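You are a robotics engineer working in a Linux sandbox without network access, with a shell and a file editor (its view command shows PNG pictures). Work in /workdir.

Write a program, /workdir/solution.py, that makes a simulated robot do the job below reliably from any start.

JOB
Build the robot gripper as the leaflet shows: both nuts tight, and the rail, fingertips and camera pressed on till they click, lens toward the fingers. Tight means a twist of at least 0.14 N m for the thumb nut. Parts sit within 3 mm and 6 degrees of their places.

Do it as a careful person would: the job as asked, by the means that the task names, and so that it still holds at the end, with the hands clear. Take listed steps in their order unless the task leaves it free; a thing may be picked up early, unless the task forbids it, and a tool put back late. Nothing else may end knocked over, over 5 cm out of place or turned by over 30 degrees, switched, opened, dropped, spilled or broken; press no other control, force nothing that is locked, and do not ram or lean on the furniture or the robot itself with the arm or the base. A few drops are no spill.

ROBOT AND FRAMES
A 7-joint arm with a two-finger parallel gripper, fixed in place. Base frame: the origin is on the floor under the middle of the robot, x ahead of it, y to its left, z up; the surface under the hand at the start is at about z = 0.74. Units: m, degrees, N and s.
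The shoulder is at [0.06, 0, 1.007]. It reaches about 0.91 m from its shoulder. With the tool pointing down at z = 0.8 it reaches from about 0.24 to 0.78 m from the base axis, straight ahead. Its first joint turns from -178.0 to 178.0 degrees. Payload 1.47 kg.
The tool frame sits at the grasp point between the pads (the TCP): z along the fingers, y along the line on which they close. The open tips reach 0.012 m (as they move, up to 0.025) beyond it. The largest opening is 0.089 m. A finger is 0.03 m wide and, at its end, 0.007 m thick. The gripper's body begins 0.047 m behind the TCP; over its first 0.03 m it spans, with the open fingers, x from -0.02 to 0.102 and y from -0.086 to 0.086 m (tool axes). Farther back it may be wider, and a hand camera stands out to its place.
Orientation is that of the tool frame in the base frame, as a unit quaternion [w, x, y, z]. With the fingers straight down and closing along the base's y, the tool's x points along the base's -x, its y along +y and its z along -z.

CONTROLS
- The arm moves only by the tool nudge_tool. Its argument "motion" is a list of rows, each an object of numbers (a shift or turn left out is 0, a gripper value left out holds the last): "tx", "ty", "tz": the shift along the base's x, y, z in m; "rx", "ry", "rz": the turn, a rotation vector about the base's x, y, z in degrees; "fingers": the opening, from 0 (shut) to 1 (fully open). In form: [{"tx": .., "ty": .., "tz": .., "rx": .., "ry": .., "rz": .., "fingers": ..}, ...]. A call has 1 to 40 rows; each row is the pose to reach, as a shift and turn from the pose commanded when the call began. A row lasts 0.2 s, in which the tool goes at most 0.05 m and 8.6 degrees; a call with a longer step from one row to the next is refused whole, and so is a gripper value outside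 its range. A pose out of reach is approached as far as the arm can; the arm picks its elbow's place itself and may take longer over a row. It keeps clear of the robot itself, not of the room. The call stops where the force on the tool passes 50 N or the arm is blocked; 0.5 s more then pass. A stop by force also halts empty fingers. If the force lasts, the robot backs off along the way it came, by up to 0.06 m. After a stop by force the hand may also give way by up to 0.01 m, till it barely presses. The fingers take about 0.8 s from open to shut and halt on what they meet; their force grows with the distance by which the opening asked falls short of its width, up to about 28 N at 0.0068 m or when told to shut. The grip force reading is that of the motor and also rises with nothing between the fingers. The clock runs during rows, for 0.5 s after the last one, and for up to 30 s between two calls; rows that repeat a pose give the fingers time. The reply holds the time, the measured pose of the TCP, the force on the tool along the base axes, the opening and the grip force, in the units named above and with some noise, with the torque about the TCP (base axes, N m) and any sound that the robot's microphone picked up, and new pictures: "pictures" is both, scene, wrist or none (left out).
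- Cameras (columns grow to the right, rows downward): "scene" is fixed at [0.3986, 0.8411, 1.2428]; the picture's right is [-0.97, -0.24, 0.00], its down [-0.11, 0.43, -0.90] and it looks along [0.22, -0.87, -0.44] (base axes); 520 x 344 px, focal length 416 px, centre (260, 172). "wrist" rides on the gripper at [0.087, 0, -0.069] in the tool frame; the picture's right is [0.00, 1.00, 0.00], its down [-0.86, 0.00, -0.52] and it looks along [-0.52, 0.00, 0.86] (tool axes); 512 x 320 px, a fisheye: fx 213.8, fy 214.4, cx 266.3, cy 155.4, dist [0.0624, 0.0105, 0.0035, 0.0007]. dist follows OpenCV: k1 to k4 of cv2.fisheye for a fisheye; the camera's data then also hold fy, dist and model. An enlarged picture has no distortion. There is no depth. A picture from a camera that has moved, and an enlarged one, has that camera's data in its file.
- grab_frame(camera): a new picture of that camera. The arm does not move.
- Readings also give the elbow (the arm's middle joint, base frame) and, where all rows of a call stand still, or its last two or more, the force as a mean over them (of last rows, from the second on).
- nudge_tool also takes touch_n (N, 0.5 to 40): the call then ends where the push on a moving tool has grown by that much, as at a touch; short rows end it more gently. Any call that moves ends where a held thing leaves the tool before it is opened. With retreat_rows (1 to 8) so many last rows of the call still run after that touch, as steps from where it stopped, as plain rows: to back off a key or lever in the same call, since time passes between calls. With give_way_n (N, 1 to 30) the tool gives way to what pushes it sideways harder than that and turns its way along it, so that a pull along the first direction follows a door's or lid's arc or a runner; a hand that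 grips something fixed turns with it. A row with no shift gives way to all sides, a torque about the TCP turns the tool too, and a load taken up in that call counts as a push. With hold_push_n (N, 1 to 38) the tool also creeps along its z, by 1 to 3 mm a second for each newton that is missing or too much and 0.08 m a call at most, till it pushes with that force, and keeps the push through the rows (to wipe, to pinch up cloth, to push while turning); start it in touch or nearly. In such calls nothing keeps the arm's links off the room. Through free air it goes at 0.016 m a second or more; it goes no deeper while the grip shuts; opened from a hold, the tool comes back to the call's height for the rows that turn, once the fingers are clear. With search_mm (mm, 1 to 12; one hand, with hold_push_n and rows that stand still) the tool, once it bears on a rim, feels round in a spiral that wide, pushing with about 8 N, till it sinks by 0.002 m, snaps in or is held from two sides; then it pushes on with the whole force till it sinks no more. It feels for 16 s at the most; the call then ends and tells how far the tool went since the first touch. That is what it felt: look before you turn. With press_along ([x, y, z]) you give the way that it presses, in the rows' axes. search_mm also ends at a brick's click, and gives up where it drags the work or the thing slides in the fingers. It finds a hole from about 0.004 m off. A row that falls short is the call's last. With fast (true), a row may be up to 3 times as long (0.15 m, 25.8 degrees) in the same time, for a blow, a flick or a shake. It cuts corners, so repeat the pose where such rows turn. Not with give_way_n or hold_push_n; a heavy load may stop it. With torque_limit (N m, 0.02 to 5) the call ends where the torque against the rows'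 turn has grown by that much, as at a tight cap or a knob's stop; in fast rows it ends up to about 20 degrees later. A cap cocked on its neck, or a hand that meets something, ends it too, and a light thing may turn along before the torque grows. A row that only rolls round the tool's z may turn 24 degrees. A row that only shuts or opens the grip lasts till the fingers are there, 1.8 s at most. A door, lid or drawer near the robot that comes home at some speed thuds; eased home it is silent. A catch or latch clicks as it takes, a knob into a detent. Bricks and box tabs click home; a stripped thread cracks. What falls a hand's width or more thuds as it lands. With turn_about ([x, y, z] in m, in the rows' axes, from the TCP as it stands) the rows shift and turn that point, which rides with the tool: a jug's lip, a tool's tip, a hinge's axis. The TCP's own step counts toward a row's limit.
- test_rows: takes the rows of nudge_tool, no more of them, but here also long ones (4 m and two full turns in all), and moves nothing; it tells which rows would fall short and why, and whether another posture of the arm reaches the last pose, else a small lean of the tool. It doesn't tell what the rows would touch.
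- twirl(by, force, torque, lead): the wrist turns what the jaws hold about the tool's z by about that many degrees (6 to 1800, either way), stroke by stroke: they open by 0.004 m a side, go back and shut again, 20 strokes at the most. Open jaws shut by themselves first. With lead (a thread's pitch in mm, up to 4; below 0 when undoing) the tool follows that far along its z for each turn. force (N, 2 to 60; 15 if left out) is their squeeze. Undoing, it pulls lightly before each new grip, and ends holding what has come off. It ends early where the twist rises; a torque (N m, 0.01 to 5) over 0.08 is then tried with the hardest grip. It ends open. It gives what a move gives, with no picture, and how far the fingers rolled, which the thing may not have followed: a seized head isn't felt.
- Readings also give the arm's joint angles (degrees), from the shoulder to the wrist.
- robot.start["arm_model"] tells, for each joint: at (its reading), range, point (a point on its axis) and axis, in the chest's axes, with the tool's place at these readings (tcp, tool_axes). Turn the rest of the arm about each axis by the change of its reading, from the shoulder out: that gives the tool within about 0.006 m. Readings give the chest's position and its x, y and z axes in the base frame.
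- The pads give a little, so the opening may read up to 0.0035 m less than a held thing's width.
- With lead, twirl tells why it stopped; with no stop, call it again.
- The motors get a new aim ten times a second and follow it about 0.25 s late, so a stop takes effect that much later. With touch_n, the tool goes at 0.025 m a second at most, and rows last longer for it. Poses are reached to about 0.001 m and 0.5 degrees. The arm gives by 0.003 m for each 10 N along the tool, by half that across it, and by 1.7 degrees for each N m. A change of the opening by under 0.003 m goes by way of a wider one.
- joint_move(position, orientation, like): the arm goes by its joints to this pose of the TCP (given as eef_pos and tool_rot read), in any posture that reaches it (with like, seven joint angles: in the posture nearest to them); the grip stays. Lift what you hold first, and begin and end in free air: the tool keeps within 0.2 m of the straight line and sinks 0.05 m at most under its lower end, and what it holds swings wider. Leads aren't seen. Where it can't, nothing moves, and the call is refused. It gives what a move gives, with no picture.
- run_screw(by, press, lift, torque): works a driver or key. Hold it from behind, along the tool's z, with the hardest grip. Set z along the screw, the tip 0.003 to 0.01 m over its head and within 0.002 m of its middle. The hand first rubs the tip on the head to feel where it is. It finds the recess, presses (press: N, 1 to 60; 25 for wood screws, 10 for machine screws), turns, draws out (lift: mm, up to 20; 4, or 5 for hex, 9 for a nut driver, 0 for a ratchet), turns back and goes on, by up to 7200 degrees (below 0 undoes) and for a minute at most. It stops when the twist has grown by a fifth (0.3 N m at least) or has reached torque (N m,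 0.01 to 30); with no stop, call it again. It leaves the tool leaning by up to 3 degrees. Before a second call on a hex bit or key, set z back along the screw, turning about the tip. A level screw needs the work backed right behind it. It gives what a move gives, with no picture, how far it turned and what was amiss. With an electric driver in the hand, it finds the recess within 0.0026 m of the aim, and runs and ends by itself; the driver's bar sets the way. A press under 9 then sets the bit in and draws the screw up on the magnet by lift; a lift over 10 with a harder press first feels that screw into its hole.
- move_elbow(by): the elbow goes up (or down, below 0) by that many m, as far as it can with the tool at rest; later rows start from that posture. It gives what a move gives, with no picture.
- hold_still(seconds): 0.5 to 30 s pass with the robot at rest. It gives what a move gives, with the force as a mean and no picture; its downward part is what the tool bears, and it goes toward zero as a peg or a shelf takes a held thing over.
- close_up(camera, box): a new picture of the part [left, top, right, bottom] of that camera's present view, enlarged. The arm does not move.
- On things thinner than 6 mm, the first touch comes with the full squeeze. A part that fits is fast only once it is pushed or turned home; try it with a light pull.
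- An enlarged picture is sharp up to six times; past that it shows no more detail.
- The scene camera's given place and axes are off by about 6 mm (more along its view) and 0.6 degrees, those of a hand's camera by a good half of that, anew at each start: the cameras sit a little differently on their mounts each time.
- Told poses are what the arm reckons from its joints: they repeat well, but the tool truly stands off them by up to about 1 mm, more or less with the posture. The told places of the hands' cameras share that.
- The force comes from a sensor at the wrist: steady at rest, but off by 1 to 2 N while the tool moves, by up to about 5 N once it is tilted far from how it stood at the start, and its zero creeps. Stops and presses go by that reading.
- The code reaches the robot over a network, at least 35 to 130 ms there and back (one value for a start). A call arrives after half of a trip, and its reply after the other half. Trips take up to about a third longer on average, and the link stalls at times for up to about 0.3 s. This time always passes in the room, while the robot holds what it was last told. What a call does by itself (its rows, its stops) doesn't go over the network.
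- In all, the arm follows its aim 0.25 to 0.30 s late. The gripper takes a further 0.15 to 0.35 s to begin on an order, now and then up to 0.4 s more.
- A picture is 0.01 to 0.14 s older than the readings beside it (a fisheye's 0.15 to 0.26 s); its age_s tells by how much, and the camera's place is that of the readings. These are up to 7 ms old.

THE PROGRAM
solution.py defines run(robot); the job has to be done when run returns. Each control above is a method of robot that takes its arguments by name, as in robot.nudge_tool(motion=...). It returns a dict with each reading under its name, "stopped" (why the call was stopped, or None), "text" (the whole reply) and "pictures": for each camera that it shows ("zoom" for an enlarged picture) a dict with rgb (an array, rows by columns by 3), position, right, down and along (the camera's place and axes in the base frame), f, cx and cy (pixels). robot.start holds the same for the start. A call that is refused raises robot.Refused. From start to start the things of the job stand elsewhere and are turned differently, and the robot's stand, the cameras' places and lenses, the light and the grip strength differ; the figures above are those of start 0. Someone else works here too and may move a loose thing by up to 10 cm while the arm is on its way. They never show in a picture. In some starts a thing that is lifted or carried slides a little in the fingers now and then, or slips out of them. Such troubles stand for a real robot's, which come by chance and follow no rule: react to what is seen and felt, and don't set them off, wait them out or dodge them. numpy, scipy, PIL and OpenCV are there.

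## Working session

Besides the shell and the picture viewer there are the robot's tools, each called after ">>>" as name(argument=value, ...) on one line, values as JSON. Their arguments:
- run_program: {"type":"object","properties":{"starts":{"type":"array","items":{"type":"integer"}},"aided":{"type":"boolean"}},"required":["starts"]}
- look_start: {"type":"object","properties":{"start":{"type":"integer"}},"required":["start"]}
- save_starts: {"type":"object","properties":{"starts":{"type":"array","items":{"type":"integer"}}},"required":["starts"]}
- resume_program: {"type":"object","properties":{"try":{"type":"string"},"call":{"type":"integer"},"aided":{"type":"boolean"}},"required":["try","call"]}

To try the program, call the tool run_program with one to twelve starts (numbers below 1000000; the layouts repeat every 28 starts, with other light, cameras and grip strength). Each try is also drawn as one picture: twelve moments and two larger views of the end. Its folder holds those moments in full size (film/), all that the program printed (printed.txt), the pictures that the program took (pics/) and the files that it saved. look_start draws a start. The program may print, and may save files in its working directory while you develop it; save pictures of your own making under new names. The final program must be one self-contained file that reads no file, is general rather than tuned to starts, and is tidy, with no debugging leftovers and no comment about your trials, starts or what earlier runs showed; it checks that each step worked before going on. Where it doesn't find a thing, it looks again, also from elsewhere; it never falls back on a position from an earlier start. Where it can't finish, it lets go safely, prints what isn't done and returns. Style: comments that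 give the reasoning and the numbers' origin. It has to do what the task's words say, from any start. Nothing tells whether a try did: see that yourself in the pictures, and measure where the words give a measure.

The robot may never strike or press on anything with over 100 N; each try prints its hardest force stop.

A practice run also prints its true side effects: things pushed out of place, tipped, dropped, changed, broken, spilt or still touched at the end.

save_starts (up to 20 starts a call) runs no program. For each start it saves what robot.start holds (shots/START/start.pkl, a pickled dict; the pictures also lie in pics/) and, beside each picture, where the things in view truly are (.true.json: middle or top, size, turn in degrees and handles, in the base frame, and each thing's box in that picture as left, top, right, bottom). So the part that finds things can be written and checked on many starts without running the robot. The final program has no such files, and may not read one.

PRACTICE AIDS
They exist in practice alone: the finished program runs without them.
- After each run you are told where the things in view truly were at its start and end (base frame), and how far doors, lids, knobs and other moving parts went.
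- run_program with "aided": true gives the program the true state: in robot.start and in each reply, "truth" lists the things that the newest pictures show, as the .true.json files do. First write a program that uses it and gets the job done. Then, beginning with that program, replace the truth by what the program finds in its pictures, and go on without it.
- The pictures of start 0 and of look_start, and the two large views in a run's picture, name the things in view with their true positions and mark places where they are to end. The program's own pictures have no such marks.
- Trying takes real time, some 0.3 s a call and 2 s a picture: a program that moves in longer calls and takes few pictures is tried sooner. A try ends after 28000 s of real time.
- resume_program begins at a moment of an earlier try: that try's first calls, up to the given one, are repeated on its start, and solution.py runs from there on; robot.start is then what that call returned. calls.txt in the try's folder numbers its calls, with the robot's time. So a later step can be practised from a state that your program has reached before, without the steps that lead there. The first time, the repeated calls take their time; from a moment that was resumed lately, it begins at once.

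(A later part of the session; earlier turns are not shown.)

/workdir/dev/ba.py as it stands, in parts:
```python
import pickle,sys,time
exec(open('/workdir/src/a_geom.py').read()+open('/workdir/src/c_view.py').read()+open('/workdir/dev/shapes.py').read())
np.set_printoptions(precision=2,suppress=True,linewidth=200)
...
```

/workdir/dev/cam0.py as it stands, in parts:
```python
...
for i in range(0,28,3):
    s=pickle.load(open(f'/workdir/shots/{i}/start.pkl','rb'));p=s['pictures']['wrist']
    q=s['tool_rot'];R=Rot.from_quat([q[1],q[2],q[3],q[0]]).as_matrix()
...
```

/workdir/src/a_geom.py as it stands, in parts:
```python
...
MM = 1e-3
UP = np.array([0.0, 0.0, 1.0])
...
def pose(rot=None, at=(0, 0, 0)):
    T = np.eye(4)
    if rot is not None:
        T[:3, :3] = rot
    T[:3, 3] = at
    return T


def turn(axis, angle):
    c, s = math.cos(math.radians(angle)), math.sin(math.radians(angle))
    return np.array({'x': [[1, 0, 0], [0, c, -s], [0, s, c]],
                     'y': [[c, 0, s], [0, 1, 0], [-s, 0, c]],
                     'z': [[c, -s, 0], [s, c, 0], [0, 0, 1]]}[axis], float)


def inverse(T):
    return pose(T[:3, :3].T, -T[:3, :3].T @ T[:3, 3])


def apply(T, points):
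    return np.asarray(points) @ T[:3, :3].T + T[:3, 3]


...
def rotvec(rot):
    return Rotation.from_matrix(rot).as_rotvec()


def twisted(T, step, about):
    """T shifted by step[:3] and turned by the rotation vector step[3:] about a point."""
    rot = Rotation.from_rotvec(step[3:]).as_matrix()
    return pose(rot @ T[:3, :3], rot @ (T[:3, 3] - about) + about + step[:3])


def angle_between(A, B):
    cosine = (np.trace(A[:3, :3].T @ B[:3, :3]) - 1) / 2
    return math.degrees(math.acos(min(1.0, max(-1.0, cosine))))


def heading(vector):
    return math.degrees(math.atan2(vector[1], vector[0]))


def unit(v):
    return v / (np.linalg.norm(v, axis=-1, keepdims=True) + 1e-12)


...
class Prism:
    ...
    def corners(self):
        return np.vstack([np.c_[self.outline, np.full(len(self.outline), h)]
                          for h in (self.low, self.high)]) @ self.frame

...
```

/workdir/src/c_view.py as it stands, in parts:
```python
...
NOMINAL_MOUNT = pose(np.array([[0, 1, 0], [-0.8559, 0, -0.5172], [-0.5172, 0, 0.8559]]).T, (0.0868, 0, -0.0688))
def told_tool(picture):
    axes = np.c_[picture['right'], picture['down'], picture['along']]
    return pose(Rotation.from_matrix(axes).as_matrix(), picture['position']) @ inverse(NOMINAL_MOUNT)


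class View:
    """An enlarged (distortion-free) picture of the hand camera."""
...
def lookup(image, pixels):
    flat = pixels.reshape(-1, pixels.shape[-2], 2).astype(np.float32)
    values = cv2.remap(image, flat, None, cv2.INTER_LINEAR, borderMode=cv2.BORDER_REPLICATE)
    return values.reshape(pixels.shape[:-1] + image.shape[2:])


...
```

```bash
cd /workdir; cut -c1-260 runs/008_start13/printed.txt; cat > /tmp/v.py <<'E'
import pickle,cv2,numpy as np
L=pickle.load(open('runs/008_start13/log.pkl','rb'))
ims=[]
for l in L:
    a=l['pic']['rgb'][:,:,::-1]; a=(255*(a/255.)**0.6).astype(np.uint8); print(l['tag'],a.shape,l['pic']['f'],l['pic']['cx'],l['pic']['cy']); ims.append(cv2.resize(a,(440,440)))
ims+=[np.zeros_like(ims[0])]*(12-len(ims))
cv2.imwrite('/tmp/a.png',np.vstack([np.hstack(ims[j:j+4]) for j in (0,4,8)]))
E
python3 /tmp/v.py
```

```text
t: 3.4
eef_pos: [0.4497, 0.4499, 0.86]
tool_rot: [0.002, 0.923, 0.384, 0.0]
ft_force: [-0.1, -0.3, -0.2]
ft_torque: [0.04, -0.01, 0.0]
finger_gap: 0.0888
grip_force: 0.0
joint angles: [65.2, 31.6, -19.7, 93.6, 12.0, 57.0, -3.6]
elbow: [0.1579, 0.1701, 1.231]
chest position: [-0.0, -0.0001, 1.0069]
chest axes: [[1.0, 0.0, 0.0], [0.0, 1.0, 0.0], [0.0, 0.0, 1.0]]
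0.7 6.5 0.0621 0.0
0.45 8.5 0.04 0.0
0.2 10.3 0.0181 0.1
0.0 11.8 0.0 22.6
0.0 2.6000000000000014 0.0 [0.4504, 0.4501, 0.7647] [-0.1, -0.4, 0.6] stopped in row 10: the force on the tool changed by as much as was asked; the commanded pose now lies on the row's line, as far along as the tool got
t: 16.8
eef_pos: [0.4504, 0.4501, 0.7647]
tool_rot: [0.001, 0.925, 0.381, 0.0]
ft_force: [-0.1, -0.4, 0.6]
ft_torque: [0.03, 0.01, 0.0]
finger_gap: 0.0
grip_force: 23.1
joint angles: [64.1, 40.6, -17.7, 96.1, 15.8, 45.9, -5.6]
elbow: [0.174, 0.199, 1.1971]
joints allow a turn about the tool's z of: [200.0, -210.0]
chest position: [-0.0, -0.0001, 1.0069]
chest axes: [[1.0, 0.0, 0.0], [0.0, 1.0, 0.0], [0.0, 0.0, 1.0]]
stopped in row 10: the force on the tool changed by as much as was asked; the commanded pose now lies on the row's line, as far along as the tool got
    [0.4505, 0.4502, 0.7647] [0.02, -0.25, 0.49]
    [0.4499, 0.4497, 0.7729]
0.15 1.6999999999999993 0.014 [0.4501, 0.4496, 0.7657] [-0.1, -0.2, 0.3] stopped in row 6: the force on the tool changed by as much as was asked; the commanded pose now lies on the row's line, as far along as the tool got
    [0.4502, 0.4497, 0.7657] [0.07, -0.12, 0.2]
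    [0.4498, 0.4497, 0.7735]
0.3 1.8999999999999986 0.0267 [0.4501, 0.4499, 0.7655] [-0.3, -0.2, 0.4] stopped in row 6: the force on the tool changed by as much as was asked; the commanded pose now lies on the row's line, as far along as the tool got
    [0.4502, 0.4499, 0.7655] [-0.29, -0.12, 0.35]
    [0.4501, 0.4496, 0.7728]
0.45 2.0 0.04 [0.4501, 0.4497, 0.7646] [0.0, -0.1, 0.4] stopped in row 7: the force on the tool changed by as much as was asked; the commanded pose now lies on the row's line, as far along as the tool got
    [0.4502, 0.4497, 0.7646] [-0.03, -0.07, 0.24]
    [0.4498, 0.4497, 0.7719]
0.6 2.0 0.0529 [0.4495, 0.4497, 0.7628] [0.0, -0.2, 0.5] stopped in row 7: the force on the tool changed by as much as was asked; the commanded pose now lies on the row's line, as far along as the tool got
    [0.4496, 0.4498, 0.7628] [-0.11, -0.13, 0.33]
    [0.4502, 0.4499, 0.7702]
0.8 2.1999999999999957 0.0707 [0.4496, 0.4503, 0.7589] [0.3, 0.0, 0.8] stopped in row 8: the force on the tool changed by as much as was asked; the commanded pose now lies on the row's line, as far along as the tool got
    [0.4495, 0.4503, 0.7589] [0.34, 0.0, 0.71]
    [0.45, 0.4504, 0.766]
1.0 2.3999999999999986 0.0888 [0.4505, 0.4504, 0.7528] [-0.2, -0.1, 0.5] stopped in row 9: the force on the tool changed by as much as was asked; the commanded pose now lies on the row's line, as far along as the tool got
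    [0.4494, 0.4502, 0.7528] [0.07, -0.16, 0.52]
    [0.4499, 0.4504, 0.7612]
250.36081049073096 134.27742133509452 69.9684934509283
250.13056862129116 134.16496500829012 70.01707166137865
250.28058151293413 134.26674454541387 69.98889966573331
250.36155435146034 134.37338331895603 69.96309394980601
{'stopped': None, 'text': 'would fall short: row 1, 2 (row 1: the arm is stretched; short by 0.383 m and 0.0 degrees; no clear posture reaches the last pose from here)', 'would fall short': 'row 1, 2 (row 1: the arm is stretched; short by 0.383 m and 0.0 degre
open (512, 512, 3) 259.8 256.6 140.7
openL (512, 512, 3) 641.1 603.6 -70.8
openR (512, 512, 3) 642.8 -90.4 -71.2
0.7 (512, 512, 3) 428.9 256.8 72.7
0.45 (512, 512, 3) 428.9 256.8 72.7
0.2 (512, 512, 3) 428.9 256.8 72.7
0.0 (512, 512, 3) 428.9 256.8 72.7
('side', 0, 1.0) (344, 520, 3) 1161.2 284.6 265.4
('side', 0, 0.25) (344, 520, 3) 1161.2 284.6 265.4
('side', 90, 1.0) (344, 520, 3) 1161.2 284.6 265.4
('side', 90, 0.25) (344, 520, 3) 1161.2 284.6 265.4
```

View /tmp/a.png

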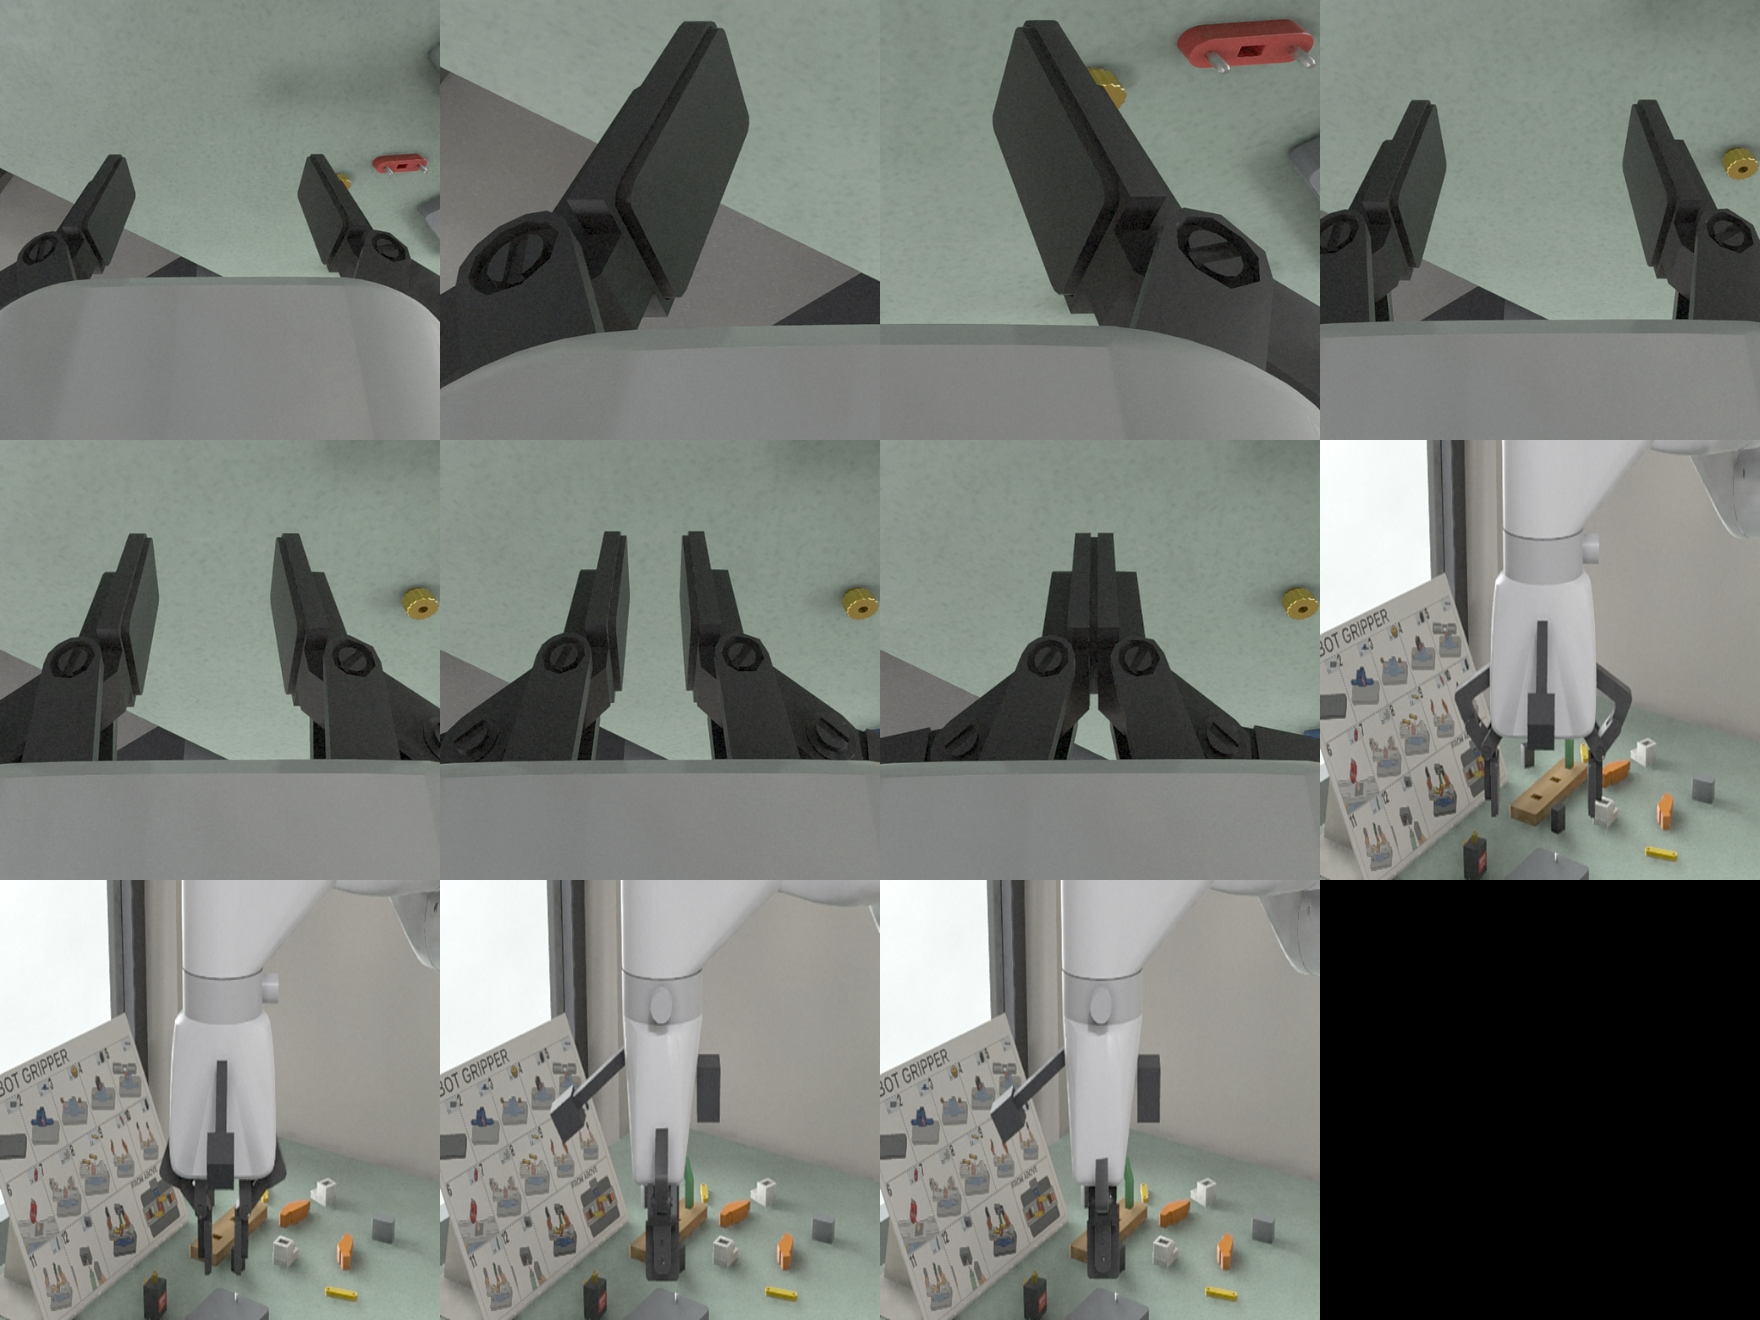

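```bash
cd /workdir
cat > /tmp/o.py <<'E'
import pickle,json
exec(open('/workdir/src/a_geom.py').read()+open('/workdir/src/c_view.py').read())
def proj(p,X):
    d=X-p['position']; x,y,z=d@p['right'],d@p['down'],d@p['along']
    if 'dist' in p:
        r=np.hypot(x,y)+1e-12; t=np.arctan2(r,z); k=p['dist']; td=t*(1+k[0]*t**2+k[1]*t**4+k[2]*t**6+k[3]*t**8)
        return np.stack([p['cx']+p['f']*td*x/r,p['cy']+p['fy']*td*y/r],-1)
    z=np.maximum(z,1e-3);return np.stack([p['cx']+p['f']*x/z,p['cy']+p['f']*y/z],-1)
x,y=np.meshgrid(np.arange(1.3,-.1,-.007),np.arange(1.1,-1.0,-.007),indexing='ij');X=np.stack([x,y,0*x+.74],-1)
ims=[]
for i in (0,4,6,9,13,19,24,26,27):
    s=pickle.load(open(f'shots/{i}/start.pkl','rb'));row=[]
    for c in('scene','wrist'):
        p=s['pictures'][c];im=cv2.remap(np.ascontiguousarray(p['rgb'][:,:,::-1]),proj(p,X).astype(np.float32),None,1)
        cv2.circle(im,(int(1.1/.007),int(1.24/.007)),int(.72/.007),(0,0,255));cv2.putText(im,str(i),(5,20),0,.6,(0,0,255),2);row.append(im)
    ims.append(np.hstack(row))
cv2.imwrite('/tmp/a.png',np.vstack([np.hstack(ims[j:j+3]) for j in(0,3,6)]))
E
python3 /tmp/o.py
```

```text
(no output)
```

View /tmp/a.png

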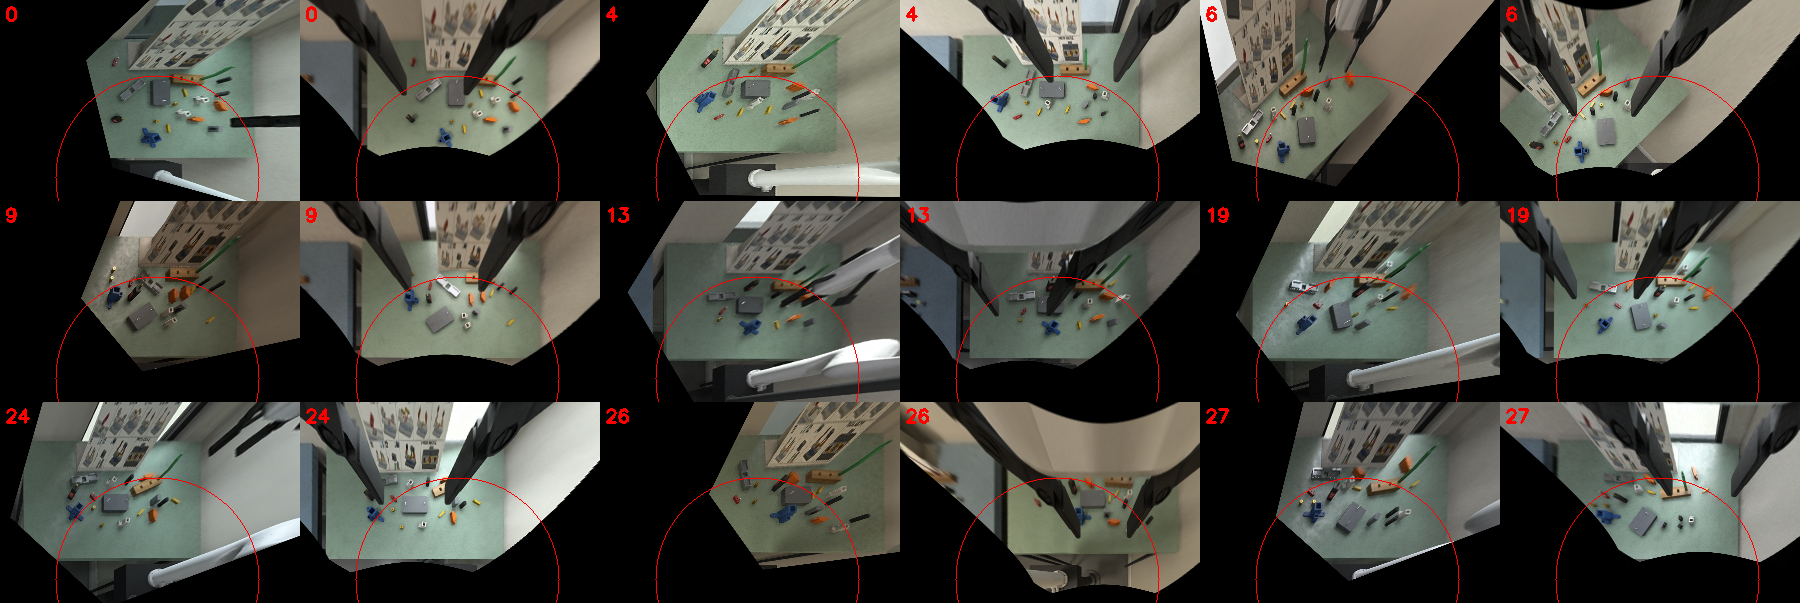

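```bash
cd /workdir; cat > src/e_arm.py <<'E'


# ---------------------------------------------------------------------------
# The arm: reach, paths, and the calls that move it
# ---------------------------------------------------------------------------

SHOULDER = np.array([0.06, 0.0, 1.007])
DOWN = np.diag([1.0, -1.0, -1.0])
FULL_GAP = 0.089
# From the arm model: the wrist's bend lies 0.247 m behind the TCP and 0.076 m
# aside, and upper arm and forearm together span 0.649 m.
HAND_LENGTH, WRIST_OFFSET, ARM_SPAN = 0.247, 0.076, 0.649


def wrist_of(tools):
    """Where the wrist's bend stands for these tool poses, with its offset turned to the shoulder."""
    axis = tools[..., :3, 2]
    back = tools[..., :3, 3] - HAND_LENGTH * axis
    home = SHOULDER - back
    return back + WRIST_OFFSET * unit(home - (home * axis).sum(-1, keepdims=True) * axis)


def spare_reach(tools):
    """By how much the arm could stretch further; below zero the pose is out of reach."""
    return ARM_SPAN - np.linalg.norm(wrist_of(tools) - SHOULDER, axis=-1)


def polar(tools):
    """Tool poses as bearing, radius, height, lean outward, lean sideways and roll.

    The bearing is about the first joint's angle and the roll about the last one's, negated,
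    so a straight line in these numbers keeps both joints within their range.
    """
    x, y, z = np.moveaxis(tools[..., :3, 3] - SHOULDER * (1, 1, 0), -1, 0)
    bearing = np.arctan2(y, x)
    local = Rotation.from_rotvec(-bearing[..., None] * UP).as_matrix() @ tools[..., :3, :3]
    axis = local[..., 2]
    lean = unit(axis[..., :2]) * np.arccos(np.clip(-axis[..., 2:], -1, 1))
    level = Rotation.from_rotvec(np.stack([-lean[..., 1], lean[..., 0], 0 * x], -1)).as_matrix() @ local
    roll = np.arctan2(level[..., 1, 0], level[..., 0, 0])
    return np.stack([np.degrees(bearing), np.hypot(x, y), z,
                     *np.moveaxis(np.degrees(lean), -1, 0), np.degrees(roll)], -1)


def from_polar(numbers):
    bearing, radius, height, outward, sideways, roll = numbers
    lean = Rotation.from_rotvec([sideways, -outward, 0], degrees=True).as_matrix()
    spin = turn('z', bearing)
    return pose(spin @ lean @ turn('z', roll) @ DOWN, spin @ (radius, 0, height) + SHOULDER * (1, 1, 0))


def between(A, B, share):
    step = np.r_[B[:3, 3] - A[:3, 3], rotvec(B[:3, :3] @ A[:3, :3].T)]
    return twisted(A, step * share, A[:3, 3])


def paced(path, pace):
    """Poses along a path, one for each row, with a soft start and stop; pace 1 is 0.047 m or 8 degrees a row."""
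    lengths = [max(np.linalg.norm(B[:3, 3] - A[:3, 3]) / 0.047, angle_between(A, B) / 8.0, 1e-6)
               for A, B in zip(path, path[1:])]
    marks = np.r_[0, np.cumsum(lengths)]
    for count in itertools.count(1):
        k = np.arange(count)
        steps = np.minimum(pace, np.minimum(0.35 * (k + 1), 0.1 + 0.35 * k[::-1]))
        if steps.sum() >= marks[-1]:
            break
    places = np.interp(np.cumsum(steps) / steps.sum() * marks[-1], marks, np.arange(len(path)))
    legs = np.minimum(places.astype(int), len(path) - 2)
    return [between(path[k], path[k + 1], at - k) for k, at in zip(legs, places)]


def fisheye_pixels(picture, local):
    """Pixels of the hand camera's full picture for points in its own frame."""
    aside = np.linalg.norm(local[..., :2], axis=-1, keepdims=True) + 1e-9
    angle = np.arctan2(aside, local[..., 2:])
    bent = angle * (1 + sum(k * angle ** (2 * n + 2) for n, k in enumerate(picture['dist'])))
    return local[..., :2] / aside * bent * (picture['f'], picture['fy']) + (picture['cx'], picture['cy'])


class Arm:
    """The robot's controls, in terms of tool poses."""

    def __init__(self, robot):
        self.robot, self.lens = robot, robot.start['pictures']['wrist']
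        self.mount = NOMINAL_MOUNT
        # The pictures' poses and the pose readings differ by a steady fraction of a
        # millimetre. All poses here are in the pictures' terms.
        self.bias = told_tool(self.lens)[:3, 3] - robot.start['eef_pos']
        self.note(robot.start)

    def note(self, reply):
        w, x, y, z = reply['tool_rot']
        self.reply = reply
        self.tool = pose(Rotation.from_quat([x, y, z, w]).as_matrix(), self.bias + reply['eef_pos'])
        self.gap = reply['finger_gap']
        return reply

    def numbers(self):
        """The present pose in polar numbers, with the roll unwrapped to suit the last joint."""
        numbers = polar(self.tool)
        numbers[5] -= 360 * round((numbers[5] + self.reply['joint angles'][6]) / 360)
        return numbers

    def rows(self, poses, gap=None):
        rows = []
        for T in poses:
            values = np.r_[T[:3, 3] - self.tool[:3, 3], np.degrees(rotvec(T[:3, :3] @ self.tool[:3, :3].T))]
            rows.append(dict(zip(('tx', 'ty', 'tz', 'rx', 'ry', 'rz'), map(float, values))))
            if gap is not None:
                rows[-1]['fingers'] = float(np.clip(gap / FULL_GAP, 0, 1))
        return rows

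    def nudge(self, poses, gap=None, **options):
        return self.note(self.robot.nudge_tool(motion=self.rows(poses, gap), **options))

    def follow(self, path, gap=None, pace=1.0):
        """Go along a path from the present pose. True if nothing stopped the arm."""
        poses = paced([self.tool, *path], pace)
        for k in range(0, len(poses), 38):
            if self.nudge(poses[k:k + 38], gap)['stopped']:
                return False
        return True

    def sweep(self, start, end):
        """Poses on the straight line between two sets of polar numbers."""
        count = 1 + int(np.abs((end - start) / (4, 0.03, 0.03, 6, 6, 8)).max())
        return [from_polar(start + (end - start) * k / count) for k in range(1, count + 1)]

    def look(self, points, least=86):
        """An enlarged picture that holds these points. 86 px is the box that is enlarged six times."""
        pixels = fisheye_pixels(self.lens, apply(inverse(self.tool @ self.mount), points))
        height, width = self.lens['rgb'].shape[:2]
        low, high = np.clip([pixels.min(0), pixels.max(0)], 0, (width, height))
        half = min(max(least, *(high - low)), height) / 2
        x, y = np.clip((low + high) / 2, half, (width - half, height - half))
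        return self.zoom([x - half, y - half, x + half, y + half])

    def zoom(self, box):
        picture = self.robot.close_up(camera='wrist', box=[int(round(v)) for v in box])['pictures']['zoom']
        view = View(picture, self.mount)
        self.tool = view.tool
        return view
E
cat > src/f_table.py <<'E'


# ---------------------------------------------------------------------------
# The table's outline
# ---------------------------------------------------------------------------

TABLE_Z = 0.74


def hue(log):
    """Two numbers for the colour of log RGB values, free of brightness: red and blue against green."""
    return log[..., ::2] - log[..., 1:2]


def commonest(hues):
    """The densest spot among the hues, found by shifting a shrinking window."""
    middle = np.median(hues, 0)
    for width in (0.2, 0.1, 0.06, 0.04, 0.04):
        weight = np.exp(-((hues - middle) ** 2).sum(1) / (2 * width ** 2)) + 1e-12
        middle = weight @ hues / weight.sum()
    return middle


def table_outline(pictures):
    """The table's corners, from where both start pictures show its colour on the table's plane."""
    cell = 0.01
    x, y = np.meshgrid(np.arange(-0.1, 1.3, cell), np.arange(-1.2, 1.2, cell), indexing='ij')
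    plane = np.stack([x, y, np.full_like(x, TABLE_Z)], -1)
    ahead = (x > 0.3) & (np.hypot(x, y) < 0.7)
    table = np.zeros(x.shape, np.uint8)
    for picture in pictures.values():
        local = (plane - picture['position']) @ np.c_[picture['right'], picture['down'], picture['along']]
        if 'dist' in picture:
            pixels = fisheye_pixels(picture, local)
        else:
            pixels = local[..., :2] / np.maximum(local[..., 2:], 0.01) * picture['f'] + (picture['cx'], picture['cy'])
        rgb = lookup(cv2.GaussianBlur(picture['rgb'].astype(np.float32), (0, 0), 1), pixels)
        shown = ((pixels > 0) & (pixels < picture['rgb'].shape[1::-1])).all(-1) & (rgb.mean(-1) > 35)
        hues = hue(np.log(rgb + 12))
        # The table is green, so it is among the greener half of what lies ahead.
        near = hues[shown & ahead]
        own = commonest(near[near.sum(1) <= np.median(near.sum(1))])
        table |= cv2.morphologyEx((shown & (np.linalg.norm(hues - own, axis=-1) < 0.07)).astype(np.uint8),
                                  cv2.MORPH_OPEN, np.ones((5, 5)))
    count, labels = cv2.connectedComponents(table)
    largest = 1 + np.bincount(labels.ravel(), minlength=count)[1:].argmax()
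    return cv2.boxPoints(cv2.minAreaRect(plane[labels == largest][:, :2].astype(np.float32))).astype(float)


class Table:
    """The work surface. Walls may stand at any of its edges but the robot's."""

    def __init__(self, pictures):
        self.corners = table_outline(pictures)
        self.middle = self.corners.mean(0)
        mids = (self.corners + np.roll(self.corners, -1, 0)) / 2
        self.normals = unit(mids - self.middle)
        self.offsets = (self.normals * mids).sum(1)
        self.walled = self.normals @ SHOULDER[:2] < self.offsets

    def inside(self, points, walls_only=False):
        """How far within the table's edges the points lie."""
        depth = self.offsets - np.asarray(points)[..., :2] @ self.normals.T
        return (depth[..., self.walled] if walls_only else depth).min(-1)

    def pulled_in(self, point, margin):
        for normal, offset in zip(self.normals, self.offsets):
            point = point - normal * max(0, point @ normal - offset + margin)
        return point

    def stations(self, spacing=0.29):
        """Points over the table, row by row, from which pictures cover all that the arm can reach."""
        front = self.normals[np.argmax(self.normals @ SHOULDER[:2] - self.offsets)]
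        along = np.array([-front[1], front[0]])
        span = (self.corners - self.middle) @ along
        marks = np.linspace(span.min() + 0.17, span.max() - 0.17, max(2, math.ceil((np.ptp(span) - 0.34) / spacing) + 1))
        edge = ((self.corners - self.middle) @ front).max()
        points = []
        for row, depth in enumerate((0.53, 0.21)):
            for mark in marks[::-1] if row else marks:
                point = self.middle + along * mark + front * (edge - depth)
                offset = point - SHOULDER[:2]
                if np.linalg.norm(offset) < 0.97:
                    points.append(SHOULDER[:2] + unit(offset) * np.clip(np.linalg.norm(offset), 0.38, 0.73))
        return points
E
cat > /tmp/o.py <<'E'
import pickle,json
exec(''.join(open('/workdir/src/'+f).read() for f in('a_geom.py','c_view.py','e_arm.py','f_table.py')))
for i in range(28):
    s=pickle.load(open(f'shots/{i}/start.pkl','rb'));t=Table(s['pictures'])
    th=json.load(open(f'shots/{i}/pics/000_scene.true.json'))['things'];c=np.array([x['centre'] for x in th]);post=[x for x in th if x['name']=='camera post'][0]
    st=np.array(t.stations());d=np.linalg.norm(c[:,None,:2]-st,axis=2).min(1)
    print(i,np.linalg.norm(t.corners-np.roll(t.corners,1,0),axis=1)[:2].round(2),t.middle.round(2),round(heading(t.normals[0])%90),t.walled*1,'inside',t.inside(c).min().round(2),t.inside(c,1).min().round(2),len(st),d.max().round(2),t.inside(st).min().round(2),'post',np.sort(t.offsets-t.normals@post['centre'][:2]).round(2))
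E
python3 /tmp/o.py
```

```text
0 [0.83 1.31] [ 0.61 -0.02] 1 [0 1 1 1] inside 0.14 0.16 10 0.16 0.17 post [0.29 0.44 0.54 0.87]
1 [0.78 1.06] [0.54 0.09] 9 [0 1 1 1] inside 0.07 0.07 8 0.18 0.17 post [0.21 0.35 0.57 0.71]
2 [0.79 1.2 ] [0.61 0.08] 1 [0 1 1 1] inside 0.21 0.21 8 0.18 0.17 post [0.27 0.4  0.52 0.8 ]
3 [0.79 1.24] [0.6  0.11] 2 [0 1 1 1] inside 0.21 0.21 10 0.15 0.17 post [0.24 0.37 0.55 0.87]
4 [1.26 0.83] [0.66 0.07] 0 [1 1 1 0] inside 0.21 0.22 10 0.16 0.17 post [0.26 0.36 0.57 0.9 ]
5 [1.27 0.84] [0.6  0.02] 90 [1 1 1 0] inside 0.19 0.22 10 0.16 0.17 post [0.33 0.35 0.51 0.92]
6 [0.85 1.15] [0.56 0.46] 45 [0 1 1 1] inside 0.13 0.13 8 0.14 0.17 post [0.33 0.41 0.52 0.74]
7 [1.22 0.81] [ 0.6  -0.04] 0 [1 1 1 0] inside 0.18 0.19 10 0.17 0.17 post [0.29 0.35 0.52 0.87]
8 [0.85 1.25] [0.63 0.1 ] 1 [0 1 1 1] inside 0.21 0.22 10 0.16 0.17 post [0.33 0.35 0.52 0.9 ]
9 [1.24 0.83] [0.62 0.05] 90 [1 1 1 0] inside 0.21 0.21 10 0.16 0.17 post [0.28 0.35 0.55 0.89]
10 [0.79 1.23] [0.6  0.07] 1 [0 1 1 1] inside 0.18 0.21 10 0.17 0.17 post [0.26 0.29 0.5  0.97]
11 [1.25 0.83] [0.6 0. ] 90 [1 1 1 0] inside 0.18 0.18 10 0.17 0.17 post [0.26 0.33 0.57 0.92]
12 [1.27 0.82] [ 0.62 -0.  ] 90 [1 1 1 0] inside 0.16 0.22 10 0.17 0.17 post [0.29 0.38 0.53 0.89]
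13 [0.81 1.26] [0.59 0.02] 0 [0 1 1 1] inside 0.19 0.19 10 0.14 0.17 post [0.28 0.33 0.53 0.93]
14 [1.3  0.81] [0.67 0.03] 0 [1 1 1 0] inside 0.21 0.23 10 0.18 0.17 post [0.35 0.36 0.45 0.95]
15 [1.22 0.81] [ 0.65 -0.04] 0 [1 1 1 0] inside 0.19 0.19 10 0.14 0.17 post [0.25 0.34 0.56 0.88]
16 [0.82 1.27] [ 0.62 -0.08] 0 [0 1 1 1] inside 0.15 0.15 10 0.16 0.17 post [0.27 0.37 0.55 0.9 ]
17 [1.25 0.81] [0.6  0.07] 90 [1 1 1 0] inside 0.19 0.19 10 0.17 0.17 post [0.25 0.35 0.56 0.9 ]
18 [1.27 0.84] [ 0.68 -0.06] 0 [1 1 1 0] inside 0.15 0.18 10 0.16 0.17 post [0.31 0.38 0.53 0.89]
19 [1.23 0.81] [0.6  0.12] 90 [1 1 1 0] inside 0.17 0.17 10 0.17 0.17 post [0.26 0.34 0.55 0.89]
20 [1.26 0.82] [0.7  0.02] 0 [1 1 1 0] inside 0.17 0.22 10 0.14 0.17 post [0.28 0.28 0.54 0.98]
21 [1.25 0.81] [ 0.62 -0.1 ] 0 [1 1 1 0] inside 0.18 0.18 10 0.16 0.17 post [0.29 0.37 0.52 0.88]
22 [1.15 0.78] [ 0.6  -0.03] 90 [1 1 1 0] inside 0.09 0.09 8 0.18 0.17 post [0.27 0.35 0.51 0.8 ]
23 [1.24 0.82] [0.62 0.05] 90 [1 1 1 0] inside 0.17 0.21 10 0.16 0.17 post [0.3  0.33 0.52 0.91]
24 [0.84 1.26] [0.61 0.31] 1 [0 1 1 1] inside 0.2 0.2 9 0.17 0.17 post [0.3  0.34 0.54 0.92]
25 [1.31 0.84] [ 0.62 -0.08] 90 [1 1 1 0] inside 0.19 0.22 10 0.16 0.17 post [0.29 0.43 0.55 0.88]
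26 [1.24 0.82] [ 0.65 -0.26] 0 [1 1 1 0] inside 0.16 0.21 9 0.16 0.17 post [0.3  0.37 0.52 0.87]
27 [0.87 1.33] [0.62 0.03] 3 [0 1 1 1] inside 0.23 0.27 10 0.14 0.17 post [0.39 0.43 0.48 0.9 ]
```

```bash
cd /workdir; cat > dev/collect.py <<'E'

import pickle
def run(robot):
    arm=Arm(robot); table=Table(robot.start['pictures']); log=[]
    cu=robot.close_up
    def close_up(**k):
        r=cu(**k); log.append(dict(tag=tag,pic=r['pictures']['zoom'],gap=arm.gap)); return r
    class P:
        def __getattr__(s,n): return close_up if n=='close_up' else getattr(robot,n)
    arm.robot=P()
    truth={}
    for k,p in enumerate(table.stations()):
        o=p-SHOULDER[:2]; goal=np.array([heading(o),np.linalg.norm(o)-0.061,0.978,18,0,0])
        path=arm.sweep(arm.numbers(),goal)
        ok=arm.follow(path+path[-1:]); print(k,ok,arm.reply['t'],((arm.tool[:3,3]-path[-1][:3,3])/MM).round(1),round(angle_between(arm.tool,path[-1]),2),arm.reply['joint angles'])
        t0=arm.tool.copy(); tag='survey'; arm.zoom([166,10,366,210]); print('   ',((arm.tool[:3,3]-t0[:3,3])/MM).round(1))
        if k==0:
            tag='fingers'; arm.zoom([126,165,246,285]); arm.zoom([286,165,406,285])
    goal=from_polar([heading(table.middle-SHOULDER[:2]),0.5,0.92,0,0,0])
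    arm.follow([goal])
    for k in range(6):
        print('err',((arm.tool[:3,3]-goal[:3,3])/MM).round(1),np.degrees(rotvec(arm.tool[:3,:3]@goal[:3,:3].T)).round(2),arm.reply['t'])
        if k<4: arm.nudge([goal])
        else: arm.note(robot.hold_still(seconds=0.5))
    pickle.dump(log,open('log.pkl','wb'))
E
cat src/a_geom.py src/c_view.py src/e_arm.py src/f_table.py dev/collect.py > solution.py
```

```text
(no output)
```

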